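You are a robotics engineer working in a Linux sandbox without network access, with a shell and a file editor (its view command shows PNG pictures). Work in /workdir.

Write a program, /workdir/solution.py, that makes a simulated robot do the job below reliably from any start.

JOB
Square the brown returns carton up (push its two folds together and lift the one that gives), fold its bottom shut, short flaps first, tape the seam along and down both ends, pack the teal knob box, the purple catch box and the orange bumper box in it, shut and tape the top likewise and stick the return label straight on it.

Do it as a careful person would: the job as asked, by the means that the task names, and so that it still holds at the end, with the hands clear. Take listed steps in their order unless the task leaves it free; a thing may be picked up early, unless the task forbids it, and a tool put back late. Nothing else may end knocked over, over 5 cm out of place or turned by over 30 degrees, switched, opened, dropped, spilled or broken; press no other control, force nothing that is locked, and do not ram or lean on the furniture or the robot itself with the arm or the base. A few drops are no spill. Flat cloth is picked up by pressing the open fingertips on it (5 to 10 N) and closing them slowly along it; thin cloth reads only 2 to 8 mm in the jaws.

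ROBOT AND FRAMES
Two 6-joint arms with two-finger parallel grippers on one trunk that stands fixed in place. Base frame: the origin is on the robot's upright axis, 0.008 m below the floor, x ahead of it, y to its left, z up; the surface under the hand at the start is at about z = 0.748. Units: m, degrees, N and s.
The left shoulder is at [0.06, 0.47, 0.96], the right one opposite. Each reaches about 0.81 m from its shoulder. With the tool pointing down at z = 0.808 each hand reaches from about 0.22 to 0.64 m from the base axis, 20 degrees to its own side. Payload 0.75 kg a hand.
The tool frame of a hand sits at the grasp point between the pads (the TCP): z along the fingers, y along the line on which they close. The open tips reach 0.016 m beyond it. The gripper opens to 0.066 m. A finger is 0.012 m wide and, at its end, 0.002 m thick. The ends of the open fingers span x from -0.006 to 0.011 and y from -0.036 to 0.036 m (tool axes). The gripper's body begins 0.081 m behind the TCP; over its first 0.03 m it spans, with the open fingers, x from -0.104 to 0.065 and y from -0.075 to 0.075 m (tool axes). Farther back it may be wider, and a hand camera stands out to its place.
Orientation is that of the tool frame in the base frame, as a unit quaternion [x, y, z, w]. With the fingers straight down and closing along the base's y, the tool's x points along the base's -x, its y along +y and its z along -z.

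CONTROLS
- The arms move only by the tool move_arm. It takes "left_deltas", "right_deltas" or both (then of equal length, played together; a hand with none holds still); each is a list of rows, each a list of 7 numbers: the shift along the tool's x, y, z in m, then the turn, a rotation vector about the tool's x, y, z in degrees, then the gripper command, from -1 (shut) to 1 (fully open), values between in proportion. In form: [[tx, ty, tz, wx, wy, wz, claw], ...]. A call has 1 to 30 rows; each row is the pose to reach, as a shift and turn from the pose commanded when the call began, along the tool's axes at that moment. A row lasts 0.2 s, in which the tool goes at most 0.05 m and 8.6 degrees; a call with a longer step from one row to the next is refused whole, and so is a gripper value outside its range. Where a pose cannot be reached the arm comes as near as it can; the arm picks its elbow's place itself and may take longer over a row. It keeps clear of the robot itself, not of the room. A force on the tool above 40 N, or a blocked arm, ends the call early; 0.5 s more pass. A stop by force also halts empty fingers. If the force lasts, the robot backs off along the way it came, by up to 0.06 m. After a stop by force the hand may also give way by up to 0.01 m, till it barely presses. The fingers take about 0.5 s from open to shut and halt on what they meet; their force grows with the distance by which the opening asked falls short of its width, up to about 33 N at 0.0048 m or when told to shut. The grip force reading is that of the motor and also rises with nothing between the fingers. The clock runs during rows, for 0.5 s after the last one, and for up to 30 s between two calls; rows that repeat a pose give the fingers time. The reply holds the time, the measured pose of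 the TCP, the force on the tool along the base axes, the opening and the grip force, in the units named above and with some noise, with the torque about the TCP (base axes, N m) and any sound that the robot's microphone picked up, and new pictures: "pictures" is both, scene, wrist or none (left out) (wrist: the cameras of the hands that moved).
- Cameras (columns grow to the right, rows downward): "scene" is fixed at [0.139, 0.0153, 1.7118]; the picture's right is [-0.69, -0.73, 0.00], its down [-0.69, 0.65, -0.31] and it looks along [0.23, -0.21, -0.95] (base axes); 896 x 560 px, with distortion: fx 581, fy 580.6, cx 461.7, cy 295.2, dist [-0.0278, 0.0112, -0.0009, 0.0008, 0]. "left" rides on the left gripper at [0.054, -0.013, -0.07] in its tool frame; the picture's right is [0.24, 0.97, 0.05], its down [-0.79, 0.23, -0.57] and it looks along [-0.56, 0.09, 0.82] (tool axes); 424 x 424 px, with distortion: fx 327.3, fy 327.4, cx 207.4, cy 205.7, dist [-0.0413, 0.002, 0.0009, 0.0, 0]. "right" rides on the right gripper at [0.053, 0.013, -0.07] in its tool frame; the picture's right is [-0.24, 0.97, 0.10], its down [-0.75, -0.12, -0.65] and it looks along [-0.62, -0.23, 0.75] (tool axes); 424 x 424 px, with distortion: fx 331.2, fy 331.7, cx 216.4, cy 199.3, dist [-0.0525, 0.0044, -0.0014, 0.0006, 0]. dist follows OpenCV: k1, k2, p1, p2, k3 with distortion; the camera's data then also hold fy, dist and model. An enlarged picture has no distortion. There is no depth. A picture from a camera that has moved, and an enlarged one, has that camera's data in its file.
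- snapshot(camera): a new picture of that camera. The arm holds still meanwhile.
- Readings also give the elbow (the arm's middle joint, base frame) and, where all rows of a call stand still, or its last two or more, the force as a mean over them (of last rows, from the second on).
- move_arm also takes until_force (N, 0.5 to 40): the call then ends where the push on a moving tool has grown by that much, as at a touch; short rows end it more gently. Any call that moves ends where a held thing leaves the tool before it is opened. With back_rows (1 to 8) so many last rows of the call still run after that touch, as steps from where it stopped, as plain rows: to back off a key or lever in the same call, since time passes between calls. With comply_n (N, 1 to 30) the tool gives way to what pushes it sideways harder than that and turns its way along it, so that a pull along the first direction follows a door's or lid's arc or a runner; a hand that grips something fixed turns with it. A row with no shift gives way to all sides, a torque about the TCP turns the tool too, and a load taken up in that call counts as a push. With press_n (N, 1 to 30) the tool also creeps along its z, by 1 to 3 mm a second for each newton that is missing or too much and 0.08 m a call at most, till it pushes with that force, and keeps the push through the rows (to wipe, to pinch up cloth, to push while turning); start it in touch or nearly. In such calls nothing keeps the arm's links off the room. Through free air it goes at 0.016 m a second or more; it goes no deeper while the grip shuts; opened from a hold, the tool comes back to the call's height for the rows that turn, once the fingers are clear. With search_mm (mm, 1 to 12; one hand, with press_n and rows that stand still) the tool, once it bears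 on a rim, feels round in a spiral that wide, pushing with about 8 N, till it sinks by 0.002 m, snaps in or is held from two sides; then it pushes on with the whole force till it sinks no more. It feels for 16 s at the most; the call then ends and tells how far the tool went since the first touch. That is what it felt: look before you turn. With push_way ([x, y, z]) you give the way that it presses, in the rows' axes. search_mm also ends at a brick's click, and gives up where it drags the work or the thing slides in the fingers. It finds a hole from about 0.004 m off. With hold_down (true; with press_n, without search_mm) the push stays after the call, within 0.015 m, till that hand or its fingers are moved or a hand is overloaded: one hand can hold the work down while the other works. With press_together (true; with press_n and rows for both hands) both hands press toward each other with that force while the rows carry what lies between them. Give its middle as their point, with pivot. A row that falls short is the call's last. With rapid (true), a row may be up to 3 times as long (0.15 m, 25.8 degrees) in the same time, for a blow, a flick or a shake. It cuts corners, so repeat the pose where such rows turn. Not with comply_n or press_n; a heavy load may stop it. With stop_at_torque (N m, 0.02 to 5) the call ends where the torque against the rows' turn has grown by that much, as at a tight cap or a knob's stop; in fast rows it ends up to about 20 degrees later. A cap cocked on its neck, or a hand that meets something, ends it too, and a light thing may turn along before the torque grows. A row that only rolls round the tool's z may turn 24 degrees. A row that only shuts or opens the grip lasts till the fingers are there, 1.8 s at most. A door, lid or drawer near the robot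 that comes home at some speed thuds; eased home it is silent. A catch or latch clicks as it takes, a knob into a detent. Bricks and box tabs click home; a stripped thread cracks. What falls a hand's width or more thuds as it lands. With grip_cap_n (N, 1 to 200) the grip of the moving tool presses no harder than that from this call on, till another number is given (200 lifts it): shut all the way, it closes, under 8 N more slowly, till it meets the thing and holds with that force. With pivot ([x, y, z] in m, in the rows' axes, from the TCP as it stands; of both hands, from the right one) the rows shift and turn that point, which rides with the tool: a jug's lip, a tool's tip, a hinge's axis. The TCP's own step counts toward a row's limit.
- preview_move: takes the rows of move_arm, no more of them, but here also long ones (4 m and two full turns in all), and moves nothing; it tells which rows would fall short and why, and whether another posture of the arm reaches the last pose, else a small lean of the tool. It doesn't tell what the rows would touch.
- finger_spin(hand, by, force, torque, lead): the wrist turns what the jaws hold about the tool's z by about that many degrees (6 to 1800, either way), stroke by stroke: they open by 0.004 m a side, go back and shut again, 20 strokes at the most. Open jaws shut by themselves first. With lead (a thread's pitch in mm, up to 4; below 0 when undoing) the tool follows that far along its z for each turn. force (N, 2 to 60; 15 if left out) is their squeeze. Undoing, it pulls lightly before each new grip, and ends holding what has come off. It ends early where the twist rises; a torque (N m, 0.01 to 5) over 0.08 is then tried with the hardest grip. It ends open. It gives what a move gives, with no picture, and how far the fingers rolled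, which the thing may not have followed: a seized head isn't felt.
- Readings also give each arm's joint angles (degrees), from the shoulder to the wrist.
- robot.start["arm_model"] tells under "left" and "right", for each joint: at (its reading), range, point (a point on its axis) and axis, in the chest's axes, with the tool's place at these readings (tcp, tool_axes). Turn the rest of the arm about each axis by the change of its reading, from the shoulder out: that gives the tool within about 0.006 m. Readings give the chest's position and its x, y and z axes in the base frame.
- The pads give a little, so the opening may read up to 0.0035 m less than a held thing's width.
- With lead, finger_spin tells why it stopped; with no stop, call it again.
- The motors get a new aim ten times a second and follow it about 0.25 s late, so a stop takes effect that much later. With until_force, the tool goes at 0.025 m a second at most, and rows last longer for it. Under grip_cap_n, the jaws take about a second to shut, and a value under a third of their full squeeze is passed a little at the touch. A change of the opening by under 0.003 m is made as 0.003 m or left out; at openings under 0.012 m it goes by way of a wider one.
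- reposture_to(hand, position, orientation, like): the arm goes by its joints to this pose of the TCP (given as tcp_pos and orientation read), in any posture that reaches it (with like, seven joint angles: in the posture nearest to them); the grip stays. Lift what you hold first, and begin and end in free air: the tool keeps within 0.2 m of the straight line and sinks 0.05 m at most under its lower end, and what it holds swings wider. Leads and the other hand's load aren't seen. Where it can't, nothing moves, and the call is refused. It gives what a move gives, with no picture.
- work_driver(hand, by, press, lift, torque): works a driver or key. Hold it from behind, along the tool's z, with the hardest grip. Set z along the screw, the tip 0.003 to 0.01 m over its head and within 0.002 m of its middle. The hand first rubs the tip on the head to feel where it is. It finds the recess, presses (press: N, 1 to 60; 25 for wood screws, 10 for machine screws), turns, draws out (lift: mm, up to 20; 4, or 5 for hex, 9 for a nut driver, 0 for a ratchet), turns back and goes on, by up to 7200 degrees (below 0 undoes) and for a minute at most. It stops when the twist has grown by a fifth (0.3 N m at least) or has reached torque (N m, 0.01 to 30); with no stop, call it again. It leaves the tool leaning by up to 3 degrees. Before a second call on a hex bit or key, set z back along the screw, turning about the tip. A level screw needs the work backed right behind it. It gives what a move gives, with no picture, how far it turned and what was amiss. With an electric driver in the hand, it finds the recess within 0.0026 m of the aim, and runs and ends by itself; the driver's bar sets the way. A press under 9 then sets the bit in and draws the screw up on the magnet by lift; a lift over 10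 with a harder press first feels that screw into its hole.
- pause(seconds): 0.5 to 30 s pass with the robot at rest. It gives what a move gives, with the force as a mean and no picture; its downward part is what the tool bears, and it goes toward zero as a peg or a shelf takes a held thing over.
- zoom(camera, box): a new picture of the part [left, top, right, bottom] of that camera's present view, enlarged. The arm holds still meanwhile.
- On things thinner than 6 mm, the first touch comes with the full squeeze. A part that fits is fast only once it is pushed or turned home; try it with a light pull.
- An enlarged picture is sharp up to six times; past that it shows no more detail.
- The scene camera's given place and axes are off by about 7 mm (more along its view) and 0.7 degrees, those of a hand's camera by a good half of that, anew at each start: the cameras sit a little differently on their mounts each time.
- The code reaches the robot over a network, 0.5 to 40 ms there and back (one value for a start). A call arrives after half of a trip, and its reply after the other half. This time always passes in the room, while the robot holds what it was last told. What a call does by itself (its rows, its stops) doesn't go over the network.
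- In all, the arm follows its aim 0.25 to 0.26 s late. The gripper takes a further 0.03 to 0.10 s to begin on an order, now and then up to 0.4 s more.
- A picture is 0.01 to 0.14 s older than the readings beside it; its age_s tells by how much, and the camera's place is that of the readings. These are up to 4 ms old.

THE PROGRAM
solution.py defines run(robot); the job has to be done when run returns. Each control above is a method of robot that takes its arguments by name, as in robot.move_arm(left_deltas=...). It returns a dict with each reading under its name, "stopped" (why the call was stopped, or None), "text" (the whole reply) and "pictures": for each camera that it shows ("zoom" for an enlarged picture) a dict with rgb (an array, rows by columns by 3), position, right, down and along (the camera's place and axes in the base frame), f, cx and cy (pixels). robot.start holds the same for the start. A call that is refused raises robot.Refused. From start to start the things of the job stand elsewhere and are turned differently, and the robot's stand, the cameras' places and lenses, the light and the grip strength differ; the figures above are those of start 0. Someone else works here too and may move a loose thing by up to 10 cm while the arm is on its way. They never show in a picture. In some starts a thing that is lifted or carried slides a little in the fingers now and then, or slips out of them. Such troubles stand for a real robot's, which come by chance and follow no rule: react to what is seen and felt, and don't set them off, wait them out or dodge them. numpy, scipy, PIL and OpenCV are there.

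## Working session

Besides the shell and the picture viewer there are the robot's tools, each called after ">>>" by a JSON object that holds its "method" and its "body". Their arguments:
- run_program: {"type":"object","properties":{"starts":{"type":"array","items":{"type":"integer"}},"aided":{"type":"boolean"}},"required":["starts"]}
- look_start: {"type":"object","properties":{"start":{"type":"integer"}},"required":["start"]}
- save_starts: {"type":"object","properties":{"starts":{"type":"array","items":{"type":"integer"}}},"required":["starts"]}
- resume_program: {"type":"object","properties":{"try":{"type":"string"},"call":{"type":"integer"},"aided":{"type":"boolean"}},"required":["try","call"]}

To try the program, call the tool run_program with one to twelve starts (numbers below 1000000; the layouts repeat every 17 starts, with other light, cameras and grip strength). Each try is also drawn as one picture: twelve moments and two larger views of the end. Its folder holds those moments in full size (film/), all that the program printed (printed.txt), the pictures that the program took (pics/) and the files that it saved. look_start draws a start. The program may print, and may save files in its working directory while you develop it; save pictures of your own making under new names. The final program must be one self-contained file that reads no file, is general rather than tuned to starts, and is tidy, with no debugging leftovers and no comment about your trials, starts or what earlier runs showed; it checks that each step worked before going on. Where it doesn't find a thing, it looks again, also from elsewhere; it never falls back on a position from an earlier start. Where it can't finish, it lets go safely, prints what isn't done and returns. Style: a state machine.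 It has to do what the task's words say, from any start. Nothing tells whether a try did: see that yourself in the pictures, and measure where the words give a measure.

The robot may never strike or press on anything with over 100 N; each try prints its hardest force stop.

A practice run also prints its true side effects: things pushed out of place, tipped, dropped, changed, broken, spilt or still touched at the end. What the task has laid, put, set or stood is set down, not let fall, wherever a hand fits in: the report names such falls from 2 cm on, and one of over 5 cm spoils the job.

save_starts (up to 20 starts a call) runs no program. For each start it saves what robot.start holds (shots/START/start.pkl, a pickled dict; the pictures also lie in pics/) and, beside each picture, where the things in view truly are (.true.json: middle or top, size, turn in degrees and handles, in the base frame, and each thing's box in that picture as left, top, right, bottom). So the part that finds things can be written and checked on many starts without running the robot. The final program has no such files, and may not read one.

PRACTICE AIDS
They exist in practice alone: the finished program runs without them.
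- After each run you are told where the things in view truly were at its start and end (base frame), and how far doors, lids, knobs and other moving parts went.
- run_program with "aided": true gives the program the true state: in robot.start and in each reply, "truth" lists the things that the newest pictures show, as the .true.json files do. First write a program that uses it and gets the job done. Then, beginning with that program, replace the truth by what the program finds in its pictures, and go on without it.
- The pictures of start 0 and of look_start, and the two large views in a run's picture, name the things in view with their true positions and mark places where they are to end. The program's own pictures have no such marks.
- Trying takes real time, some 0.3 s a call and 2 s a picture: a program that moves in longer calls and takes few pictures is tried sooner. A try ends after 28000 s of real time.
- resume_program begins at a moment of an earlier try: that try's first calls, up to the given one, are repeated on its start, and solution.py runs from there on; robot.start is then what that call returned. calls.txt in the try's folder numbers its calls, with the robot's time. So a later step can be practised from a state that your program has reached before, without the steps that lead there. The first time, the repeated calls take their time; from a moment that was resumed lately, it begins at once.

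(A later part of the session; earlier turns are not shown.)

```bash
cd /workdir && cat src/p9c_job.py
```

```text
# ---------------------------------------------------------------- the job

MOST_SETBACKS = 5  # in one state before the job is given up
MOST_VISITS = 25  # to one state for one task
MOST_MOVES = 7  # of the carton for one task
SQUARING, BOTTOM, TURNING, TOP = "squaring up", "taping the bottom shut", "turning over", "taping the top shut"


class State(enum.Enum):
    SURVEY = enum.auto()
    MAKE_ROOM = enum.auto()
    OPEN_UP = enum.auto()
    SQUARE = enum.auto()
    SET_IN_PLACE = enum.auto()
    FOLD_SHORT = enum.auto()
    CREASE_SHORT = enum.auto()
    FOLD_LONG = enum.auto()
    TAKE_GUN = enum.auto()
    TAPE = enum.auto()
    RETURN_GUN = enum.auto()
    CHECK_TAPE = enum.auto()
    TURN_OVER = enum.auto()
    PACK = enum.auto()
    TAKE_LABEL = enum.auto()
    STICK_LABEL = enum.auto()
    RUB_LABEL = enum.auto()
    RECOVER = enum.auto()
    WITHDRAW = enum.auto()
    DONE = enum.auto()


class Job:
    """The state machine. Each state has a method of its name that returns the next state.

    A state that finds that its step has not worked raises Setback; it is then begun anew by way of RECOVER.
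    """

    def __init__(self, robot):
        self.mover = Mover(robot)
        self.bench = Bench(self.mover)
        self.to_do = [SQUARING, BOTTOM, TURNING, *BOXES, TOP, LABEL]
        self.flaps, self.taping = SHORT_FLAPS + LONG_FLAPS, Taping()  # still to be folded and taped on this side
        self.spot = None  # where the carton is to stand for the next task
        self.gun_home = self.gun_left_at = None
        self.interrupted = State.SURVEY
        self.visits, self.setbacks, self.moves = Counter(), Counter(), Counter()

    @property
    def carton(self):
        return self.bench.things[CARTON]

    def step(self, state):
        """A state as it is used for the present task."""
        return state, len(self.to_do)

    def in_place(self):
        """Whether the carton stands where the next task can be done."""
        if self.carton.posture != self.spot.posture:
            return False
        return alike(self.carton.params, self.spot.params, 0.8) or self.to_do[0] != TURNING and min(
            standing_ease(self.bench, self.carton), work_ease(self.mover, self.carton)) > 0.35

    def next_work(self):
        """The state that goes on with the carton once it stands in place."""
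        if self.to_do[0] not in (BOTTOM, TOP):
            return State.TURN_OVER if self.to_do[0] == TURNING else State.PACK
        if not self.flaps:
            return State.TAKE_GUN
        if self.flaps[0] in LONG_FLAPS:
            return State.FOLD_LONG
        return State.FOLD_SHORT if self.carton.flaps[self.flaps[0]] < HALF_FOLDED else State.CREASE_SHORT

    def holds(self, name):
        return any(arm.cargo.name == name for arm in self.mover.arms.values())

    def advance(self, state):
        """Carries out a state and returns the next one."""
        self.visits[self.step(state)] += state not in (State.RECOVER, State.WITHDRAW)
        try:
            require(self.visits[self.step(state)] <= MOST_VISITS, "the work does not get on")
            return getattr(self, state.name.lower())()
        except Exception as trouble:  # whatever it is, the hands are to let go safely
            return self.set_back(state, trouble)

    def set_back(self, state, trouble):
        """Counts a setback; after too many in one step, the job is wound up."""
        print(f"Setback in {state.name}: {trouble}")
        if state is not State.RECOVER:
            self.interrupted = state
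        self.setbacks[self.step(self.interrupted)] += 1
        if self.setbacks[self.step(self.interrupted)] > MOST_SETBACKS:
            if self.interrupted is State.WITHDRAW:
                return State.DONE
            self.interrupted = State.WITHDRAW
        return State.RECOVER

    def survey(self):
        for hand in HANDS:
            self.mover.anchor(hand)
        self.bench.survey(self.setbacks[self.step(State.SURVEY)])
        self.gun_home = self.gun_left_at = self.bench.things[GUN].params
        LOG("edge", self.bench.edge)
        return State.MAKE_ROOM

    def make_room(self):
        bench = self.bench
        goal = place_to_open(bench)
        LOG("drag", (goal - bench.things[FLAT].params)[:2])
        clear_boxes(bench, opening_room(self.mover, goal))
        if np.linalg.norm(goal - bench.things[FLAT].params) > 0.01:
            drag_flat(bench, goal)
        return State.OPEN_UP

    def open_up(self):
        pop_open(self.bench, (0, -0.0012, 0.0006)[self.setbacks[self.step(State.OPEN_UP)] % 3])
        return State.SQUARE

    def square(self):
        overfold(self.bench)
        require(abs(self.carton.corner - 90) < 10, "the carton is not square")
        self.to_do.remove(SQUARING)
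        return State.SET_IN_PLACE

    def set_in_place(self):
        bench, carton, task = self.bench, self.carton, self.to_do[0]
        if self.spot is None:
            self.spot = turning_spot(bench, carton) if task == TURNING else work_spot(bench, BOTTOM_UP if task == BOTTOM else UPRIGHT)
        if self.in_place():
            return self.next_work()
        self.moves[task] += 1
        require(self.moves[task] <= MOST_MOVES, "the carton does not come to stand where it should")
        if task in (BOTTOM, TEAL) and min(carton.flaps[LONG_FLAPS]) < UNFOLDED:
            stand = next_stand(bench, self.spot)
            clear_boxes(bench, [stand.footprint(), self.spot.footprint(HAND_ROOM)])
            carry_by_flap(bench, stand)
        else:
            stand = self.spot
            clear_boxes(bench, sliding_room(carton, stand) + turning_room(stand) * (task == TURNING), [name for name in BOXES if name in self.to_do])
            slide(bench, stand)
        return State.SET_IN_PLACE

    def fold_short(self):
        fold_flap(self.bench, self.flaps[0])
        return State.SET_IN_PLACE

    def crease_short(self):
        enough = CREASED[self.flaps[0]] - 2 * self.setbacks[self.step(State.CREASE_SHORT)]
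        require(crease_flap(self.bench, self.flaps[0]) >= enough, "a short flap has sprung back")
        self.flaps.pop(0)
        return State.SET_IN_PLACE

    def fold_long(self):
        fold_flap(self.bench, self.flaps[0])
        self.flaps.pop(0)
        return State.SET_IN_PLACE

    def take_gun(self):
        if not self.holds(GUN):
            grip_gun(self.bench)
            found = self.bench.things[GUN].params
            if self.gun_left_at is not None and not alike(found, self.gun_left_at):
                self.gun_home = found  # someone else has given it a new place
            self.gun_left_at = None
            lift_gun(self.bench)
        return State.TAPE if self.taping.to_do else State.RETURN_GUN

    def tape(self):
        if not self.holds(GUN):
            return State.TAKE_GUN
        if self.in_place():
            tape_seam(self.bench, self.taping)
        return State.RETURN_GUN

    def return_gun(self):
        if self.holds(GUN):
            lay_gun(self.bench, self.gun_home)
        found = self.bench.look(GUN, [RIGHT]).params
        if not alike(found, self.gun_home, 1.8):
            return State.TAKE_GUN
        self.gun_left_at = found
        return State.CHECK_TAPE

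    def check_tape(self):
        if self.taping.to_do:
            return State.SET_IN_PLACE
        self.taping.to_do = missing_strokes(self.bench, self.taping, self.setbacks[self.step(State.CHECK_TAPE)])
        require(not self.taping.to_do, "some tape is missing")
        self.flaps, self.taping, self.spot = SHORT_FLAPS + LONG_FLAPS, Taping(), None
        return State.SET_IN_PLACE if self.to_do.pop(0) == BOTTOM else State.TAKE_LABEL

    def turn_over(self):
        if self.in_place():
            clear_boxes(self.bench, turning_room(self.carton))
            turn_over(self.bench)
        if self.carton.posture == UPRIGHT:
            self.to_do.remove(TURNING)
            self.spot = None
        return State.SET_IN_PLACE

    def pack(self):
        pack_box(self.bench, self.bench.things[self.to_do[0]])
        self.to_do.pop(0)
        return State.PACK if self.to_do[0] in BOXES else State.FOLD_SHORT

    def take_label(self):
        take_label(self.bench)
        return State.STICK_LABEL

    def stick_label(self):
        if not self.holds(LABEL):
            return State.TAKE_LABEL
        stick_label(self.bench)
        return State.RUB_LABEL

    def rub_label(self):
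        if abs(rub_label(self.bench)) < 5:
            self.to_do.remove(LABEL)
        return State.WITHDRAW

    def recover(self):
        self.bench.free_hands()
        for hand, arm in self.mover.arms.items():
            if arm.cargo.name in BOXES:
                put_box_back(self.bench, hand)
        if self.interrupted is not State.WITHDRAW:
            self.bench.find_carton()
        if self.interrupted in (State.OPEN_UP, State.SQUARE):
            return State.OPEN_UP if CARTON in self.bench.things else State.MAKE_ROOM
        if self.interrupted in (State.FOLD_SHORT, State.CREASE_SHORT, State.FOLD_LONG, State.PACK):
            return State.SET_IN_PLACE
        return self.interrupted

    def withdraw(self):
        if self.holds(GUN):
            lay_gun(self.bench, self.gun_home)
        for hand, arm in self.mover.arms.items():
            if arm.cargo is not EMPTY:
                self.mover.let_down([hand])
                self.bench.free_hands()
        self.bench.park()
        return State.DONE
```

```bash
cd /workdir && cat src/p7_carton.py
```

```text
# ---------------------------------------------------------------- opening the carton

SHEET = Slab(HALF_WIDTH * X, np.eye(3), vec(HALF_WIDTH + HALF_LENGTH, HALF_HEIGHT + FLAP, 0.015))
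LEFT_OF_SHEET = Slab(-HALF_LENGTH * X, np.eye(3), vec(0.046, HALF_HEIGHT + FLAP, 0.045))
FLAT_CORNER = 2
# Corner angles with the force between the folds; then with the push on the upper fold, along and down.
SQUEEZE = [(2, 3), (2, 19), (6, 20), (14, 19), (30, 13), (45, 9), (60, 7), (72, 6), (80, 6)]
OVERFOLD = [(82, 6, 17), (95, 4, 16), (105, 2.5, 12), (115, 2, 9), (125, 2, 7), (136, 2.5, 6)]
EASE_OFF = [(120, 2, 2), (105, 1.5, 1), (90, 0, 0), (78, 0, 0)]


def folds(params, corner):
    """The lying carton's low left fold and its right one, at a corner angle."""
    origin, axes = pose_of(params)
    low = origin + axes @ vec(-HALF_LENGTH, 0, BOARD)
    return low, low + 2 * axes @ vec(HALF_LENGTH + HALF_WIDTH * cos(corner), 0, HALF_WIDTH * sin(corner))


def slid(params, by):
    return np.r_[params[:2] + by[:2], params[2:]]


def squeeze_path(hand, params, start, offset, swing, pitch):
    """Down beside a fold, then against it and along with it as the carton opens from a corner angle."""
    along, across = heading(params[2]), heading(params[2] + 90)
    reach = np.linalg.norm((folds(params, start)[1] - SHOULDER[RIGHT])[:2])
    most = min(MOST_LAG * JOINT_STIFFNESS[0] / reach ** 2, np.interp(start, *zip(*SQUEEZE[2:])))
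    path = []
    for corner, force in SQUEEZE:
        corner = max(corner, start)
        low, high = folds(params, corner)
        push = min(force, most) * unit(high - low)
        if hand == LEFT:
            place = low + offset * across - (0.006 + BOARD * sin(corner)) * along - 0.0025 * Z
            path.append(Waypoint(place, aim(params[2] + swing, pitch, -90), SHUT, 0.35 * push * (1, 1, 0) - min(1.5 * force, 7) * Z))
        else:
            axes = aim(params[2] + 180 + swing, np.interp(corner, (10, 80), (pitch, 74)))
            path.append(Waypoint(high + offset * across + 0.003 * axes[:, 0], axes, -0.4, -push))
    beside = moved(path[0], 0.006 * along if hand == RIGHT else 0.003 * Z - 0.001 * along)
    return [moved(beside, 0.1 * Z), moved(beside, 0.03 * Z), beside] + path


def best_squeeze(mover, params, corner, ignore=()):
    """Paths for both hands with the flat carton at a place, and how easy they are."""
    styles = {LEFT: itertools.product((0, -0.02, 0.02), (0, 15), (52, 57, 62, 45)),
              RIGHT: itertools.product((0, -0.02, 0.02), (0,), (62, 70, 78))}
    paths, eases = {}, {}
    for hand in HANDS:
        paths[hand], eases[hand] = easiest(
            (squeeze_path(hand, params, corner, *style) for style in styles[hand]),
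            lambda path: mover.ease(hand, path[2::3], (FLAT, CARTON, TABLE, *ignore)))
    return paths, min(eases.values())


def opening_room(mover, params):
    """The space on the table that must be free of boxes for the carton to be opened at a place."""
    (paths, ease), (free_paths, free_ease) = (best_squeeze(mover, params, FLAT_CORNER, ignore) for ignore in ((), BOXES))
    hand = (paths if ease >= min(free_ease, 0.4) else free_paths)[LEFT][3]
    origin, axes = pose_of(params)
    balls = zip(*arm_balls(LEFT, inverse(LEFT, hand.place, hand.axes), SHUT))
    return ([placed(slab, origin, axes) for slab in (SHEET, LEFT_OF_SHEET)]
            + [Slab(centre, axes, np.full(3, radius)) for centre, radius in balls if centre[2] - radius < origin[2] + 0.05])


def place_to_open(bench):
    """The flat carton's parameters at the nearest place where both hands get at its folds."""
    params = bench.things[FLAT].params

    def at(slab, by):
        return [placed(slab, *pose_of(slid(params, by)))]

    def slide_ease(by):
        rooms = [bench.room(at(SHEET, share * by), FIXTURES) for share in (0, 0.5, 1)]
        free = params[0] + by[0] > bench.edge + 0.09 and min(rooms) >= min(rooms[0], 0.006)
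        return 1 if free or not by.any() else -9

    def pinch_ease(by):
        tube, standing = (Carton(posture, np.r_[slid(params, by)[:4], 90, 0, 0, 0, 0]) for posture in (LYING, BOTTOM_UP))
        return easiest(PINCH_STYLES[::3], lambda style: bench.mover.ease(
            style[0], pinch_path(tube, standing, *style[1:])[:4], (FLAT, *BOXES)))[1] + 0.3

    shifts = [length * heading(way) for length in (0.015, 0.03, 0.05, 0.07, 0.1, 0.13) for way in range(270, -90, -20)]
    return slid(params, easiest(
        [NOUGHT] + shifts, slide_ease, lambda by: bench.room(at(LEFT_OF_SHEET, by), FIXTURES) / 0.01 - 0.7,
        lambda by: best_squeeze(bench.mover, slid(params, by), FLAT_CORNER, BOXES)[1],
        lambda by: bench.box_ease(opening_room(bench.mover, slid(params, by))), pinch_ease)[0])


def drag_flat(bench, goal):
    """The open right fingertips press on the flat carton and slide it."""
    flat = bench.things[FLAT]

    def drag_path(pitch):
        origin, axes = flat.pose
        by = pose_of(goal)[0] - origin
        place = origin + axes @ vec(HALF_WIDTH, 0, FOLD_HEIGHT + BOARD)
        down = Waypoint(place, aim(bearing(RIGHT, place), pitch), OPEN, -8 * Z)
        return [moved(down, 0.1 * Z), moved(down, 0.005 * Z), down, down._replace(force=3 * unit(by) - 8 * Z),
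                Waypoint(place + by, down.axes, OPEN, 3 * unit(by) - 8 * Z), moved(down, by), moved(down, by + 0.06 * Z)]

    bench.mover.go(0.06, **bench.approach(FLAT, lambda: {RIGHT: easiest(
        map(drag_path, (80, 90, 100, 65)), lambda path: bench.mover.ease(RIGHT, path, (FLAT, TABLE)))[0]}))
    flat.params = goal
    bench.note(FLAT)


def leave_folds(mover, paths):
    """Lets the carton down again and, if it is flat, holds it there while the left fingertips come out of its fold."""
    mover.go(0.03, **{hand: path[3:4] for hand, path in paths.items()})
    inward = unit(paths[RIGHT][3].force)
    if inward[2] > -0.05:
        press = moved(paths[RIGHT][3], 0.06 * inward + 0.004 * Z)._replace(force=-8 * Z)
        mover.go(0.05, right=[*(moved(paths[RIGHT][2], up * Z - 0.005 * inward) for up in (0, 0.02)), moved(press, 0.02 * Z), press])
        mover.go(0.04, left=[moved(paths[LEFT][2], 0.01 * inward + up * Z) for up in (0, 0.02)])


def pop_open(bench, higher):
    """Pushes the two folds together and lifts the right one until the carton stands nearly square.

    The right fingertips must meet their fold at just its height, or by so much `higher`.
    """
    mover = bench.mover
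    name = CARTON if CARTON in bench.things else FLAT

    def plan():
        params = bench.things[name].params
        return best_squeeze(mover, params, params[4] if name == CARTON else FLAT_CORNER)[0]

    def go(speed, part):
        mover.go(speed, **{hand: path[part] for hand, path in paths.items()})
        TRACE(mover, bench, True)

    paths = bench.approach(name, plan)
    bench.rivals = [Carton(LYING, np.r_[bench.things[name].params[:4], 88, 0, 0, 0, 0])]
    height = paths[RIGHT][3].place[2] + higher
    for _ in range(4):
        go(0.07, slice(1, 3))
        go(0.02, slice(3, 4))
        miss = mover.true_pose(RIGHT)[0][2] - height
        LOG("  miss", miss)
        if abs(miss) < 0.0008:
            break
        paths[RIGHT][2:5] = [waypoint._replace(place=waypoint.place - 0.8 * miss * Z) for waypoint in paths[RIGHT][2:5]]
        go(0.04, slice(2, 3))
    inward = unit(paths[RIGHT][4].force)
    slack = (mover.error(RIGHT) @ inward) * inward
    paths[RIGHT][4:7] = [waypoint._replace(place=waypoint.place + slack) for waypoint in paths[RIGHT][4:7]]
    nearer = []
    for index, speed in enumerate((0.04, 0.006, 0.012, 0.03), 4):
        go(speed, slice(index, index + 1))
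        nearer.append(mover.closing_in())
        LOG("  push", mover.push(RIGHT), nearer[-1])
        if mover.push(RIGHT) < 0.25 or nearer[-1] < nearer[0] - 0.005:
            leave_folds(mover, paths)
            raise Setback("the carton has not opened")
    bench.note(CARTON, bench.rivals.pop())
    go(0.05, slice(8, None))
    LOG("  push", mover.push(RIGHT))


def overfold(bench):
    """With the right fingers in the upper fold, bends the creases on so far that they spring back to square."""
    mover = bench.mover
    carton, start = bench.things[CARTON], mover.arms[RIGHT].waypoint

    def held(corner, push, down):
        by = folds(carton.params, corner)[1] - folds(carton.params, SQUEEZE[-1][0])[1]
        return Waypoint(start.place + by, start.axes, start.claw, -push * carton.along - down * Z)

    mover.go(right=[held(*OVERFOLD[0])])
    mover.go(left=[moved(mover.arms[LEFT].waypoint, up * Z - back * carton.along)
                   for up, back in ((0.01, 0.004), (0.07, 0.03), (0.15, 0.14))])
    TRACE(mover, bench, True)
    for step in OVERFOLD[1:]:
        mover.go(0.05, right=[held(*step)])
        TRACE(mover, bench, step[0] in (105, 136))
    mover.wait(20)
    mover.go(0.05, right=[held(*step) for step in EASE_OFF])
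    mover.shift(right=0.05 * Z + 0.02 * carton.along)
    bench.look(CARTON, step_back=True, corners=range(20, 110, 5))


# ---------------------------------------------------------------- carrying and turning it

SLIDE_FORCE, CLAMP_FORCE, CLAMP_OPENING = 6, 10, 0.056
WALL_STYLES = {LEFT: [(azimuth, pitch, sense) for pitch in (50, 30, 15) for azimuth in (-60, -85, -40) for sense in (1, -1)],
               RIGHT: [(azimuth, pitch, sense) for pitch in (35, 45, 25, 60) for azimuth in (90, 115) for sense in (1, -1)]}
PINCH_STYLES = [(hand, slant, sense, on_way) for hand, slants in ((RIGHT, (15, 25, 0, 40, 52)), (LEFT, (-55, -40)))
                for slant in slants for sense in (-1, 1) for on_way in (0.5, 1, 0)]
SWING_OUT = 0.035  # how far the foot of a carton that is stood up may hang out to its left side


def pinch_path(carton, goal, slant, sense, on_way, side=LEFT_SIDE):
    """The way of a hand that takes the carton by a long flap, lifts it, swings it up if it lies, and sets it down."""
    hinge, axes = carton.hinge(side)
    fingers = carton.axes @ vec(-sin(slant), 0, -cos(slant))
    hand, dipped = (frame(fingers - dip * Z, sense * axes[:, 0]) for dip in (0, 0.3 * (carton.posture == LYING)))
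    pinch = hinge + (FLAP - 0.022) * axes[:, 2] - hand @ PAD_MIDDLE
    stations = [(0, carton.centre[2] + 0.055, 0), (on_way / 2, goal.centre[2] + 0.03, 0.05)]
    stations += [(on_way, goal.centre[2] + 0.05, share) for share in (0.1, 0.3, 0.5, 0.7, 0.9)]
    stations += [(1, goal.centre[2] + up, share) for up, share in ((0.045, 0.92), (0.008, 0.95), (0, 1))]
    path = [Waypoint(pinch - back * dipped[:, 2] + up * Z, dipped, 0.2)
            for back, up in ((0.034 / cos(slant), 0.04), (0.034 / cos(slant), -0.004), (0, 0.002))]
    for way, height, share in stations:
        centre, yaw = carton.toward(goal, way, height)
        turned = turn(2, yaw - carton.yaw) @ to_matrix(share * (goal.posture - carton.posture) * carton.along)
        path.append(Waypoint(centre + turned @ (pinch - carton.centre), turned @ hand, SHUT))
    return path + [moved(path[-1], 0.036 * Z)._replace(claw=0.2)]


def best_pinch(mover, carton, goal, ignore=()):
    sides = [LEFT_SIDE] if carton.posture == LYING else [side for side in LONG_FLAPS if carton.flaps[side] < UNFOLDED]
    (hand, path), ease = easiest(((hand, pinch_path(carton, goal, *style, side)) for hand, *style in PINCH_STYLES for side in sides),
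                                 lambda way: mover.ease(*way, (FLAT, CARTON, *ignore)))
    return {hand: path}, ease


def standing_ease(bench, carton):
    """Rates a place for the carton by its distance from the table's edge, the robot and what must stay where it is."""
    back = carton.centre - abs(carton.axes[0]) @ carton.footprint(0).half * X
    return min((carton.centre[0] - bench.edge - 0.08) / 0.04, (back - SHOULDER_PLATE.centre - SHOULDER_PLATE.half)[0] / 0.02,
               bench.room([carton.footprint()], FIXTURES) / 0.02)


def nearest_stand(bench, near, posture, yaws, room, *eases):
    """The carton standing at a free place, as near to another (x, y, yaw) as the work there allows.

    For a place, `yaws` gives the ways to turn it, `room` the slabs that the work takes up and `eases` how easy it is.
    """
    grid = itertools.product(np.arange(0.3, 0.56, 0.015), np.arange(-0.29, -0.05, 0.015))
    spots = [near] + [vec(x, y, yaw) for x, y in grid for yaw in yaws(vec(x, y, 0))]
    spots.sort(key=lambda spot: np.linalg.norm((spot - near) / (1, 1, 500)))
    stand, rating = easiest((Carton(posture, vec(*spot, bench.table, 90, 0, 0, 0, 0)) for spot in spots),
                            functools.partial(standing_ease, bench), lambda carton: bench.box_ease(room(carton)), *eases)
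    LOG("spot", stand.params[:3], rating)
    require(rating > 0, "there is no good place for the carton")
    return stand


def next_stand(bench, goal):
    """The goal if one hand can carry the carton there, else a place on the way."""
    def ease(carton, stand):
        swung = stand.with_params(slid(stand.params, SWING_OUT * stand.across * (carton.posture == LYING)))
        return min(best_pinch(bench.mover, carton, stand, BOXES)[1], bench.room([swung.footprint()], FIXTURES) / 0.02)

    carton = bench.things[CARTON]
    LOG("pinch", ease(carton, goal))
    if ease(carton, goal) > (0.45 if carton.posture == LYING else 0.1):
        return goal
    return nearest_stand(bench, goal.params[:3], goal.posture, lambda _: (-50, -80), lambda stand: [stand.footprint()],
                         functools.partial(ease, carton), lambda stand: ease(stand, goal) + 0.4)


def carry_by_flap(bench, goal):
    """Stands the open carton at a place with one hand; between two, the bare tube would fold up."""
    mover = bench.mover
    (hand, path), = bench.approach(CARTON, lambda: best_pinch(mover, bench.things[CARTON], goal)[0]).items()
    mover.go(0.07, **{hand: path[1:3]})
    mover.grip(hand, SHUT, grip_cap_n=200)
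    bench.rivals = [goal.with_params(np.r_[goal.params[:5], bench.things[CARTON].flaps])]
    bench.lift(hand, Cargo(CARTON, BOARD, 0, NO_BALLS), 0.05)
    mover.go(0.1, **{hand: path[3:-1]})
    mover.check_hold(hand)
    mover.grip(hand, path[-1].claw)
    mover.arms[hand].cargo = EMPTY
    bench.note(CARTON, bench.rivals[0])
    mover.go(**{hand: path[-1:]})
    bench.look(CARTON, step_back=True)
    bench.rivals = []


def fingers_on(point, inward, wish, sense):
    """The pose of shut fingers on a face, leaning from `inward` toward the direction wished for.

    Their tips hold best with the whole edge on the face, so they lean about that edge.
    """
    edge = unit(np.cross(inward, wish))
    along = to_matrix(45 * edge) @ inward
    axes = frame(along, sense * np.cross(along, edge))
    return point - axes @ PAD_MIDDLE, axes


def on_wall(side, centre, yaw, force, azimuth, pitch, sense):
    inward = -heading(yaw + 90 * side)
    depth = END_FACE if side in SHORT_FLAPS else HALF_WIDTH + BOARD
    return Waypoint(*fingers_on(centre - (depth + 0.002) * inward, inward, aim(azimuth, pitch)[:, 2], sense), SHUT, force * inward)


def in_and_out(path):
    """A path on which a hand bears on a wall, with the way up to the wall and away from it."""
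    first, last = (moved(waypoint, -0.02 * unit(waypoint.force)) for waypoint in (path[0], path[-1]))
    return [moved(first, 0.07 * Z - 0.02 * unit(path[0].force)), first, moved(path[0], NOUGHT), *path,
            moved(path[-1], NOUGHT), moved(last, 0.01 * Z), moved(last, 0.06 * Z - 0.01 * unit(path[-1].force))]


def sliding_path(hand, style, carton, goal, walls):
    """The way of a hand that bears on its wall while the carton is slid over the table."""
    return in_and_out([on_wall(walls[hand], *carton.toward(goal, share, carton.centre[2]), SLIDE_FORCE, *style)
                       for share in (0, 0.5, 1)])


def turning_path(hand, style, carton):
    """The way of a hand that bears on an end wall while the carton is lifted, turned over and set down.

    The shut right fingers are a pivot. The open left ones drive the roll; they hold only when about square to the wall.
    """
    foot = carton.params[[0, 1, 3]]
    stations = [(carton.centre[2] - foot[2], 0, 0, force) for force in (3, 7, CLAMP_FORCE)]
    stations += [(0.175, share, 0, CLAMP_FORCE) for share in np.linspace(0, 1, 9)]
    stations += [(HALF_HEIGHT + up, 1, dip, CLAMP_FORCE) for up, dip in ((0.047, 0), (0.004, 20))]
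    path = []
    for height, share, dip, force in stations:
        if hand == RIGHT:
            path.append(on_wall(FAR_END, foot + height * Z, carton.yaw, force, *style))
        else:
            axes = aim(carton.yaw, dip, 180 * share - 90)
            point = foot + height * Z - (END_FACE + 0.002) * carton.along + CLAMP_OPENING / 2 * (Z + aim(carton.yaw, dip)[:, 0])
            path.append(Waypoint(point - axes @ PAD_MIDDLE, axes, claw_for(CLAMP_OPENING), force * carton.along))
    return in_and_out(path)


def best_pair(mover, way, *details, ignore=()):
    """Paths of a kind for both hands on opposite walls, and how easy they are."""
    paths, eases = {}, {}
    for hand in HANDS:
        styles = WALL_STYLES[hand][:1] if hand == LEFT and way is turning_path else WALL_STYLES[hand]
        paths[hand], eases[hand] = easiest((way(hand, style, *details) for style in styles),
                                           lambda path: mover.ease(hand, path, (FLAT, CARTON, *ignore)))
    return paths, min(eases.values())


def best_slide(mover, carton, goal, ignore=()):
    """Paths for both hands on the end walls or, failing that, on the long ones; and how easy they are."""
    return easiest((best_pair(mover, sliding_path, carton, goal, dict(zip(HANDS, walls)), ignore=ignore)
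                    for walls in ((NEAR_END, FAR_END), (LEFT_SIDE, RIGHT_SIDE))), lambda pair: pair[1] + 0.3)[0]


def next_stage(mover, carton, goal, ignore=()):
    """The goal if one slide takes the carton there, else a place on the way; and how easy the slides are."""
    return easiest((carton.part_way(goal, share) for share in (1, 0.7, 0.4, 0.2)),
                   lambda stage: 3 * best_slide(mover, carton, stage, ignore)[1],
                   lambda stage: 3 * best_slide(mover, stage, goal, ignore)[1])


def sliding_room(carton, goal):
    """The space on the table that the carton sweeps when it is slid."""
    return [carton.part_way(goal, share).footprint() for share in (0.5, 1)]


def turning_room(carton):
    """The space on the table that the carton and the hands take up when it is turned over."""
    return [carton.footprint(), Slab(carton.top(-0.065), carton.axes, vec(END_FACE + 0.11, 0.035, 0.2))]


def turning_spot(bench, carton):
    """The carton at the nearest place to which both hands can slide it and where they can turn it over."""
    return nearest_stand(bench, carton.params[:3], BOTTOM_UP, lambda _: (-55, -67, -80),
                         lambda spot: sliding_room(carton, spot) + turning_room(spot),
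                         lambda spot: best_pair(bench.mover, turning_path, spot, ignore=BOXES)[1],
                         lambda spot: next_stage(bench.mover, carton, spot, BOXES)[1] / 2.5)


def carry_between(bench, paths, checks):
    """Takes the carton between the hands to its last rival, making sure of the hold after some numbers of waypoints."""
    mover = bench.mover

    def go(speed, start, end=None):
        mover.go(speed, **{hand: path[start:end] for hand, path in paths.items()})

    go(0.08, 1, 2)
    go(0.04, 2, 4)
    for hand in HANDS:
        mover.arms[hand].cargo = Cargo(CARTON, mover.opening(hand), 0, NO_BALLS)
    for start, end in zip((4, *checks), checks):
        if mover.closing_in() <= 0.02:
            go(0.07, start, end)
            TRACE(mover, bench, True)
    for hand in HANDS:
        mover.arms[hand].cargo = EMPTY
    require(mover.closing_in() <= 0.02, "the carton has slipped out of the hands")
    bench.note(CARTON, bench.rivals[-1])
    go(0.06, -3)
    bench.look(CARTON, step_back=True)
    bench.rivals = []


def slide(bench, goal):
    """Takes the carton between both hands and slides it to a place, or as far toward it as they reach."""
    stage, _ = next_stage(bench.mover, bench.things[CARTON], goal)
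    paths = bench.approach(CARTON, lambda: best_slide(bench.mover, bench.things[CARTON], stage)[0])
    bench.rivals = [stage]
    carry_between(bench, paths, (5, 6))


def turn_over(bench):
    """Takes the carton between both hands and sets it down the other way up."""
    paths = bench.approach(CARTON, lambda: best_pair(bench.mover, turning_path, bench.things[CARTON])[0])
    place = bench.things[CARTON].params[:4]
    bench.rivals = [Carton(LYING, np.r_[place, [90] * 5], taped=True), Carton(UPRIGHT, np.r_[place, 90, 0, 0, 0, 0])]
    carry_between(bench, paths, (6, 7, 11, 15, 17))


# ---------------------------------------------------------------- folding its flaps

UNFOLDED, HALF_FOLDED, FOLDED = 10, 38, 83  # least angles at which a flap rests once it is bent, folded and creased
LEVEL = 88  # a short flap that rests higher may jam the first long one
CREASED = {FAR_END: FOLDED, NEAR_END: 68}  # what is enough, as the near flap can be held down


def fold_path(carton, side, tilt, roll):
    """The shut fingertips press on a flap's edge, draw it inward along its arc and let it rise again.

    Fingers that must be tilted outward to reach the edge are set upright on the way.
    """
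    hinge, axes = carton.hinge(side)
    out, start = axes[:, 0], min(carton.flaps[side], 60)

    def on_edge(angle):
        hand = aim(azimuth_of(out), 90 - np.interp(angle, (0, 50), (tilt, min(tilt, 0))), roll)
        tip = hinge + axes @ turn(1, -angle) @ vec(BOARD / 2, 0, FLAP) + np.interp(angle, (35, 80), (0, 0.003)) * out
        force = -np.interp(angle, (20, 60), (11, 4.2)) * Z - np.interp(angle - start, (0, 10, 35), (0, 2.5, 0)) * out
        return Waypoint(tip - hand @ PAD_MIDDLE, hand, SHUT, force)

    path = [on_edge(angle) for angle in np.linspace(start, 98 if side in SHORT_FLAPS else 95, 10)]
    return [moved(path[0], 0.025 * Z), moved(path[0], 0.005 * Z), *path,
            *(moved(on_edge(angle), up * Z) for angle, up in ((70, 0), (50, 0.002), (45, 0.035)))]


def crease_path(carton, side, lean):
    """The open fingers go down astride an end wall, along its flap's arc, and pinch the flap against it."""
    hinge, axes = carton.hinge(side)
    out = axes[:, 0]
    hand = frame(0.27 * out + lean * carton.across - Z, -carton.along)
    middle = hinge - 0.014 * out + 0.025 * carton.across
    return [Waypoint(middle + height * Z + outward * out, hand, claw) for height, outward, claw in
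            ((0.1, 0.016, OPEN), (0.046, 0.016, OPEN), (0.026, 0.005, OPEN), (0.005, 0.001, OPEN), (-0.02, 0, OPEN),
             (-0.03, 0, 0.4), (-0.038, 0.003, 0.1))]


def holding_path(carton):
    """The left fingertips hold the near flap down, beside the way of the first long one."""
    down = Waypoint(carton.top(-0.078, 0.03, -0.009), aim(carton.yaw - 6, 35), SHUT, -2 * Z)
    return [moved(down, 0.06 * Z - 0.05 * carton.along), moved(down, 0.025 * Z), down]


def best_fold(mover, carton, side):
    paths = (fold_path(carton, side, tilt, roll) for tilt in (0, -6, 6, -12, 10, 14, 18, 22) for roll in (180, 0))
    return easiest(paths, lambda path: mover.ease(RIGHT, path[::2], (FLAT, CARTON)) + 0.15)


def fold_flap(bench, side):
    mover = bench.mover
    helpers = [LEFT] * bool(side == LONG_FLAPS[0] and bench.things[CARTON].flaps[NEAR_END] < LEVEL)
    holds = bench.approach(CARTON, lambda: {RIGHT: best_fold(mover, bench.things[CARTON], side)[0],
                                            **dict.fromkeys(helpers, holding_path(bench.things[CARTON]))})
    path = holds.pop(RIGHT)
    if helpers:
        mover.go(0.05, left=holds[LEFT])
    mover.go(0.05, 2, right=path[:2])
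    LOG("  hover", mover.error(RIGHT), path[0].axes[2, 2])
    path = mover.corrected(RIGHT, path)
    mover.go(0.05, 2, right=path[1:3])
    TRACE(mover, bench, True, bench.things[CARTON].top())
    require(mover.error(RIGHT)[2] > -0.007 or bench.things[CARTON].flaps[side] > 5, "the fingers have missed a flap's edge")
    for part in (path[3:6], path[6:12], path[12:]):
        mover.go(0.05, 2, right=part)
        TRACE(mover, bench, True, bench.things[CARTON].top())
    bench.note(CARTON, bench.things[CARTON].with_flaps([side], 48))
    if helpers:
        mover.go(0.08, left=holds[LEFT][::-1])
    require(bench.look(CARTON, step_back=True, flaps=[side]).flaps[side] >= HALF_FOLDED, "a flap has sprung back")


def crease_flap(bench, side):
    """Creases a folded short flap; returns the angle at which it then rests."""
    mover = bench.mover
    path = bench.approach(CARTON, lambda: {RIGHT: easiest(
        (crease_path(bench.things[CARTON], side, lean) for lean in (0.2, 0.35)),
        lambda path: mover.ease(RIGHT, path, [CARTON]))[0]})[RIGHT]
    mover.go(0.05, 0, right=path)
    with contextlib.suppress(Setback):  # the robot takes the flap's giving way for a lost hold
        mover.grip(RIGHT, -0.35, 4)
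    mover.wait(1.5)
    TRACE(mover, bench, True, path[0].place)
    mover.grip(RIGHT, path[-2].claw, 1)
    mover.go(0.05, right=path[-2::-1])
    bench.note(CARTON, bench.things[CARTON].with_flaps([side], 92))
    return bench.look(CARTON, step_back=True, flaps=[side]).flaps[side]
```

```bash
cd /workdir && cat src/p2_motion.py
```

```text
# ---------------------------------------------------------------- motion

ROW_TIME = 0.2
JOINT_STEP = vec(5, 4.5, 6, 10, 8, 10)  # degrees per row through free air
SAFE_GAP = 0.03
MOST_LAG = 0.045  # a hand that trails its command by much more counts as blocked
NOUGHT = np.zeros(3)
OPEN, SHUT = 1.0, -1.0

# Where a hand's fingertips are to be, how it is turned, its claw, the force that it exerts and,
# where that matters, the sign of its wrist's bend.
Waypoint = namedtuple("Waypoint", "place axes claw force bend", defaults=[NOUGHT, 0])

# What a hand holds: its name, width and weight and, in the hand's axes, its covering balls, its centre
# of mass, the point with which it presses and a direction that must not come to point downward.
Cargo = namedtuple("Cargo", "name width weight balls centre nose upside", defaults=[NOUGHT] * 3)
EMPTY = Cargo(None, 0, 0, NO_BALLS)


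def require(condition, trouble):
    if not condition:
        raise Setback(trouble)


def moved(waypoint, by):
    """The waypoint shifted and relieved of its force."""
    return Waypoint(waypoint.place + by, waypoint.axes, waypoint.claw)


def line(start, end, count):
    """Evenly spaced waypoints after `start` and up to `end`."""
    shares = np.arange(1, count + 1)[:, None] / count
    turns = start.axes @ to_matrix(shares * to_vector(start.axes.T @ end.axes))
    return [Waypoint(start.place + share * (end.place - start.place), axes, end.claw,
                     start.force + share * (end.force - start.force)) for share, axes in zip(shares, turns)]


def rows_needed(start, end, speed):
    return math.ceil(max(np.linalg.norm(end.place - start.place) / (speed * ROW_TIME),
                         np.linalg.norm(end.force - start.force) / 2, angle_between(start.axes, end.axes) / 6, 1))


def rows_apart(q, other_q):
    return np.linalg.norm((q - other_q) / JOINT_STEP, axis=-1)


def joint_line(start, end):
    return np.linspace(start, end, int(2 * rows_apart(start, end)) + 2)


def claw_for(opening):
    return min(opening / 0.033 - 1, OPEN)


class Arm:
    """One arm: its calibration, what it was last told and what it holds."""

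    def __init__(self, hand):
        self.hand = hand
        self.offset = np.zeros(6)  # true joint angles less the read ones
        self.mount = np.zeros(6)  # shift and turn of its camera from the stated place
        self.sense = np.zeros(6)  # the way each joint last moved
        self.claw, self.force = OPEN, NOUGHT
        self.cargo = EMPTY
        self.q = None  # true joint angles that it is meant to have
        self.sent = None  # TCP pose that the robot holds as its command

    @property
    def pose(self):
        return forward(self.hand, self.q)

    @property
    def waypoint(self):
        return Waypoint(*self.pose, self.claw, self.force)

    def nose(self, q):
        place, axes = forward(self.hand, q)
        return place + axes @ self.cargo.nose

    def margin(self, q):
        """Degrees left to the nearest joint limit."""
        read = q - self.offset
        return np.minimum(read - JOINT_LOW, JOINT_HIGH - read).min(-1)

    def follow(self, q, path, straight=0):
        """The joint angles at each of some closely spaced waypoints, going on from q.

        Where the wrist is within so many degrees of `straight`, it bends on through instead of the forearm rolling round.
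        """
        joints = []
        for waypoint in path:
            joints.append(nearest(inverse(self.hand, waypoint.place, waypoint.axes), q))
            q = joints[-1] if abs(joints[-1][4]) >= straight else q
        return joints

    def way_along(self, path):
        """The joint angles at each of some closely spaced waypoints, the first being where the arm is."""
        for straight in (0, 12):
            q = np.array(self.follow(self.q, path, straight))
            if self.margin(q).min() >= min(self.margin(q[0]) - 0.5, 0):
                return q
            LOG("reach", self.hand, q[self.margin(q).argmin()], self.margin(q).argmin(), len(q))
        raise Setback(f"a move is beyond the {self.hand} arm's reach")

    def postures(self, path):
        """The joint angles at each waypoint, with the wrist bent the way that suits the whole path."""
        q = [inverse(self.hand, path[0].place, path[0].axes)]
        for start, end in zip(path, path[1:]):
            q += self.follow(q[-1], [end])
            if abs(q[-1][3] - q[-2][3]) > 30 or q[-1][4] * q[-2][4] < 0:
                q[-1] = self.follow(q[-2], line(start, end, rows_needed(start, end, 0.07)))[-1]
        q = np.array(q)
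        other = other_wrist(q[0]) + (q - q[0]) * (1, 1, 1, 1, -1, 1)
        if path[0].bend:
            return q if path[0].bend > 0 else other
        return max(q, other, key=lambda way: min(self.margin(way).min(), 30) - abs(way[0] - self.q).sum() / 60)

    def ready_for(self, path):
        """Whether the arm is at the start of a path, with its wrist bent the right way."""
        place, axes = self.pose
        return (np.linalg.norm(path[0].place - place) < 0.02 and angle_between(path[0].axes, axes) < 12
                and abs(self.postures(path)[0] - self.q).max() < 90)

    def balls(self, q=None, claw=None):
        return arm_balls(self.hand, self.q if q is None else q,
                         self.claw if claw is None else claw, self.cargo.balls)

    def strained(self):
        """The joint angles to aim at, so that the soft joints bear the cargo and exert the force."""
        place, axes = self.pose
        return (self.q + deflection(self.hand, self.q, place + axes @ self.cargo.centre, self.cargo.weight * Z)
                + deflection(self.hand, self.q, self.nose(self.q), self.force))

    def rows(self, steps):
        """Rows for move_arm that bring the arm truly to each (q, claw, force) in turn."""
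        origin, origin_axes = self.sent
        rows = []
        for step in steps:
            before = self.strained()
            self.q, self.claw, self.force = step
            self.sense = np.clip(self.sense + (self.strained() - before) / 0.3, -1, 1)
            place, axes = forward(self.hand, self.strained() + friction_lead(self.q, self.sense) - self.offset)
            last, last_axes = self.sent
            place, axes = self.sent = (last + limited(place - TIPS_PAST_TCP * axes[:, 2] - last, 0.049),
                                       last_axes @ to_matrix(limited(to_vector(last_axes.T @ axes), 8.5)))
            rows.append([float(v) for v in (*(place - origin) @ origin_axes, *to_vector(origin_axes.T @ axes), self.claw)])
        return rows


class Mover:
    """Moves both arms, along straight lines or on planned paths round the known obstacles."""

    def __init__(self, robot):
        self.robot = robot
        self.reading = robot.start
        self.arms = {hand: Arm(hand) for hand in HANDS}
        self.obstacles = {"shoulder plate": [SHOULDER_PLATE]}
        self.sounds = []

    def read_pose(self, hand):
        axes = Rotation.from_quat(self.reading[hand + "_orientation"]).as_matrix()
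        return vec(*self.reading[hand + "_tcp_pos"]), axes

    def read_joints(self, hand):
        place, axes = self.read_pose(hand)
        return nearest(inverse(hand, place + TIPS_PAST_TCP * axes[:, 2], axes),
                       MIRROR[hand] * np.delete(self.reading[hand + "_joint angles"], 2))

    def true_joints(self, hand):
        return self.read_joints(hand) + self.arms[hand].offset

    def true_pose(self, hand):
        return forward(hand, self.true_joints(hand))

    def error(self, hand):
        """How far the fingertips, or the nose of what they hold, are from where they are meant to be."""
        arm = self.arms[hand]
        return arm.nose(self.true_joints(hand)) - arm.nose(arm.q)

    def closing_in(self):
        """How much nearer to each other the hands are than their waypoints."""
        return (self.error(LEFT) - self.error(RIGHT)) @ unit(self.arms[RIGHT].pose[0] - self.arms[LEFT].pose[0])

    def push(self, hand):
        """What share of its sideways force a hand truly exerts, told by how far its soft waist has given."""
        arm = self.arms[hand]
        return 1 + (arm.q - self.true_joints(hand))[0] / deflection(hand, arm.q, arm.pose[0], arm.force)[0]

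    def corrected(self, hand, path):
        """Waypoints shifted so as to make up for how far a hand now hangs off its own."""
        return [waypoint._replace(place=waypoint.place - 0.8 * self.error(hand)) for waypoint in path]

    def opening(self, hand):
        return self.reading[hand + "_gripper_width"]

    def squeeze(self, hand):
        return self.reading[hand + "_grasp_force"]

    def empty(self, hands):
        return [hand for hand in hands if self.arms[hand].cargo is EMPTY]

    def holding(self, hand):
        width = self.arms[hand].cargo.width
        return width - min(0.006, 0.7 * width) <= self.opening(hand) < max(width + 0.008, 0.02)

    def check_hold(self, hand):
        require(self.holding(hand), f"the {self.arms[hand].cargo.name} is not in the fingers")

    def adopt(self, hand):
        """Takes the measured pose as the commanded one, as the robot does after a stop."""
        arm = self.arms[hand]
        arm.sent, arm.q = self.read_pose(hand), self.true_joints(hand)
        arm.sense, arm.force = np.zeros(6), NOUGHT

    def anchor(self, hand):
        """Commands the present pose outright, so that later rows have a known origin."""
        for _ in range(4):
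            self.adopt(hand)
            try:
                self.reading = self.robot.reposture_to(
                    hand=hand, position=list(self.reading[hand + "_tcp_pos"]),
                    orientation=list(self.reading[hand + "_orientation"]), like=list(self.reading[hand + "_joint angles"]))
                return
            except self.robot.Refused:  # the hand is too near the robot's body
                away = (0.008 * (X + Z) @ self.read_pose(hand)[1]).tolist()
                self.reading = self.robot.move_arm(**{hand + "_deltas": [[*away, 0, 0, 0, self.arms[hand].claw]] * 2})

    def play(self, steps, hold=1, tries=3, **options):
        """Plays a list of (q, claw, force) for each hand named, one row apiece."""
        length = max(map(len, steps.values())) + hold
        steps = {hand: s + s[-1:] * (length - len(s)) for hand, s in steps.items()}
        for first in range(0, length, 30):
            rows = {hand + "_deltas": self.arms[hand].rows(s[first:first + 30]) for hand, s in steps.items()}
            self.reading = self.robot.move_arm(**rows, **options)
            self.sounds += str(self.reading.get("heard") or "").replace(",", " ").split()
            if self.reading["stopped"]:
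                for hand in steps:
                    self.adopt(hand)
                raise Setback(f"the move was stopped: {self.reading['stopped']}")
            if short := re.search(r"out of reach.*?row (\d+)", self.reading["text"]):
                return self.play_on({hand: s[min(first + int(short[1]), length - 1):] for hand, s in steps.items()}, tries - 1)
        for hand in steps:
            self.arms[hand].q = nearest(self.arms[hand].q, self.true_joints(hand))

    def play_on(self, steps, tries):
        """Takes up the steps that were left when a row fell short."""
        for hand in steps:
            self.anchor(hand)
        if tries and all(rows_apart(self.arms[hand].q, s[0][0]) < 8 or abs(s[0][0][4]) < 15 for hand, s in steps.items()):
            self.play({hand: [(q, *s[0][1:]) for q in joint_line(self.arms[hand].q, s[0][0])] + s
                       for hand, s in steps.items()}, 0, tries)
        else:
            require(all(np.linalg.norm(forward(hand, s[-1][0])[0] - self.arms[hand].pose[0]) < 0.012
                        for hand, s in steps.items()), "a move fell short")

    def go(self, speed=0.12, hold=1, **paths):
        """Takes each hand named along straight lines through its waypoints, in step."""
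        lines = {hand: [self.arms[hand].waypoint] for hand in paths}
        for ends in zip(*paths.values()):
            count = max(rows_needed(lines[hand][-1], end, speed) for hand, end in zip(paths, ends))
            for hand, end in zip(paths, ends):
                lines[hand] += line(lines[hand][-1], end, count)
        joints = {hand: self.arms[hand].way_along(lines[hand]) for hand in paths}
        splits = np.ceil(np.max([abs(np.diff(q, axis=0)).max(1) for q in joints.values()], axis=0) / 10 + 1e-6)
        steps = {}
        for hand, q in joints.items():
            steps[hand] = [(part, waypoint.claw, waypoint.force)
                           for start, end, waypoint, split in zip(q, q[1:], lines[hand][1:], splits)
                           for part in np.linspace(start, end, int(split) + 1)[1:]]
        self.play(steps, hold)

    def shift(self, speed=0.12, hold=1, **shifts):
        self.go(speed, hold, **{hand: [moved(self.arms[hand].waypoint, by)] for hand, by in shifts.items()})

    def let_down(self, hands):
        """Lowers hands until what they hold rests on something."""
        for _ in range(30):
            starts = {hand: self.arms[hand].waypoint for hand in hands}
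            self.go(0.06, **{hand: [start._replace(place=start.place - 0.01 * Z)] for hand, start in starts.items()})
            if np.mean([self.error(hand)[2] for hand in hands]) > 0.007:
                break
        for hand in hands:
            self.arms[hand].cargo = EMPTY

    def change_wrist(self, hand, path):
        """Goes to the start of a path through the straight wrist, the cargo's nose taking the shortest way."""
        arm = self.arms[hand]
        route = joint_line(arm.q, arm.postures(path)[0])
        for q, target in zip(route, np.linspace(arm.nose(route[0]), arm.nose(route[-1]), len(route))):
            q[:3] = least_squares(lambda upper: arm.nose(np.r_[upper, q[3:]]) - target, q[:3]).x
        self.play({hand: [(q, arm.claw, NOUGHT) for q in route]})

    def grip(self, hand, claw, hold=3, **options):
        self.play({hand: [(self.arms[hand].q, claw, self.arms[hand].force)]}, hold, **options)

    def wait(self, seconds):
        self.reading = self.robot.pause(seconds=seconds)

    def clearance(self, hand, q, claw=None, ignore=(), other_q=None):
        """Least gap to the obstacles, and to the other arm unless "arm" is to be ignored."""
        centres, radii = self.arms[hand].balls(q, claw)
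        gaps = [(distance_to(slab, centres) - radii).min(-1)
                for name, slabs in self.obstacles.items() if name not in ignore for slab in slabs]
        column = Slab(SHOULDER[hand] - 0.06 * Z, np.eye(3), vec(0.06, 0.06, 0.1))
        gaps.append((distance_to(column, centres) - radii)[..., :-12].min(-1))
        if "arm" not in ignore:
            others, other_radii = self.arms[LEFT if hand == RIGHT else RIGHT].balls(other_q)
            apart = np.linalg.norm(centres[..., None, :] - others[..., None, :, :], axis=-1)
            gaps.append((apart - radii[:, None] - other_radii).min((-1, -2)))
        return np.min(gaps, axis=0)

    def ease(self, hand, path, ignore=()):
        """How easily a hand passes through waypoints: 1 with ample room, below 0 not at all."""
        q = self.arms[hand].postures(path)
        gaps = self.clearance(hand, q, max(waypoint.claw for waypoint in path), ("arm", *ignore))
        return min((self.arms[hand].margin(q).min() - 1) / 8, (q[:, 2].min() - 48) / 12,
                   0.45 + abs(q[:, 4]).min() / 50, gaps.min() / 0.015, 1)

    def plan(self, hand, goal, claw, other_q):
        """Joint angles, row by row, of a free route: random trees grown from both ends, then pulled taut."""
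        arm = self.arms[hand]
        ends = np.array([arm.q, goal])
        end_gaps = self.clearance(hand, ends, claw, other_q=other_q) - 0.004
        random = np.random.default_rng(0)

        def reached(start, end):
            way = joint_line(start, end)
            wanted = np.minimum((end_gaps + 0.004 * rows_apart(way[:, None], ends)).min(1), SAFE_GAP)
            free = self.clearance(hand, way, claw, other_q=other_q) > wanted
            free &= (forward(hand, way)[1] @ arm.cargo.upside)[:, 2] > -0.2
            return end if free.all() else way[max(free.argmin() - 2, 0)]

        def extend(tree, target):
            route = min(tree, key=lambda route: rows_apart(route[-1], target))
            tree.append(route + [reached(route[-1], target)])
            return tree[-1][-1]

        trees, target = ([[arm.q]], [[goal]]), goal
        for attempt in range(1, 500):
            meeting = extend(trees[1 - attempt % 2], target)
            if extend(trees[attempt % 2], meeting) is meeting:
                break
            spread = min(1 + attempt / 8, 7)
            target = arm.q + np.clip(random.uniform(-0.3, 1.3), 0, 1) * (goal - arm.q)
            target += random.normal(size=6) * random.uniform(0, spread) * JOINT_STEP
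            target[1] -= random.uniform(0, 8 * spread)
            target = target.clip(JOINT_LOW + 8, JOINT_HIGH - 8)
        else:
            raise Setback(f"there is no free path for the {hand} arm")
        corners = trees[0][-1] + trees[1][-1][-2::-1]
        route = np.vstack([joint_line(a, b) for a, b in zip(corners, corners[1:])])
        for _ in range(60 * (attempt > 1)):
            first, last = np.sort(random.integers(-4, len(route) + 4, 2)).clip(0, len(route) - 1)
            if (reached(route[first], route[last]) == route[last]).all():
                route = np.vstack([route[:first], joint_line(route[first], route[last]), route[last + 1:]])
        return self.paced(hand, route)

    @staticmethod
    def paced(hand, q):
        """Spreads rows over a path in joint space, easing in and out."""
        places, axes = forward(hand, q)
        effort = np.max([np.linalg.norm(np.diff(places, axis=0), axis=1) / 0.036,
                         [angle_between(a, b) / 6.5 for a, b in zip(axes, axes[1:])],
                         abs(np.diff(q, axis=0) / JOINT_STEP).max(1)], axis=0)
        done = np.r_[0, np.cumsum(effort + 1e-9)]
        pace = np.r_[0.4, np.ones(math.ceil(done[-1]) - 1), 0.5, 0.2]
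        marks = np.cumsum(pace) / pace.sum() * done[-1]
        return np.column_stack([np.interp(marks, done, joint) for joint in q.T])

    def travel(self, hold=1, **paths):
        """Takes each hand named to the start of its path on a free route; both at once where that is safe."""
        routes = {}
        for hand, path in paths.items():
            arm = self.arms[hand]
            goal = arm.postures(path)[0]
            if arm.margin(goal) < 0:
                LOG("reach", hand, goal)
                raise Setback(f"a place is beyond the {hand} arm's reach")
            other_q = next(iter(routes.values()))[-1] if routes else None
            routes[hand] = self.plan(hand, goal, max(path[0].claw, arm.claw), other_q)
        steps = {hand: [(q, paths[hand][0].claw, NOUGHT) for q in route] for hand, route in routes.items()}
        if len(routes) == 2:
            rows = np.arange(max(map(len, routes.values())))
            left, right = (routes[hand].take(rows, axis=0, mode="clip") for hand in HANDS)
            gaps = self.clearance(LEFT, left, ignore=self.obstacles, other_q=right)
            if gaps.min() < min(SAFE_GAP, gaps[0], gaps[-1]):
                first = next(iter(paths))
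                self.play({first: steps.pop(first)}, 0)
        if steps:
            self.play(steps, hold)
```

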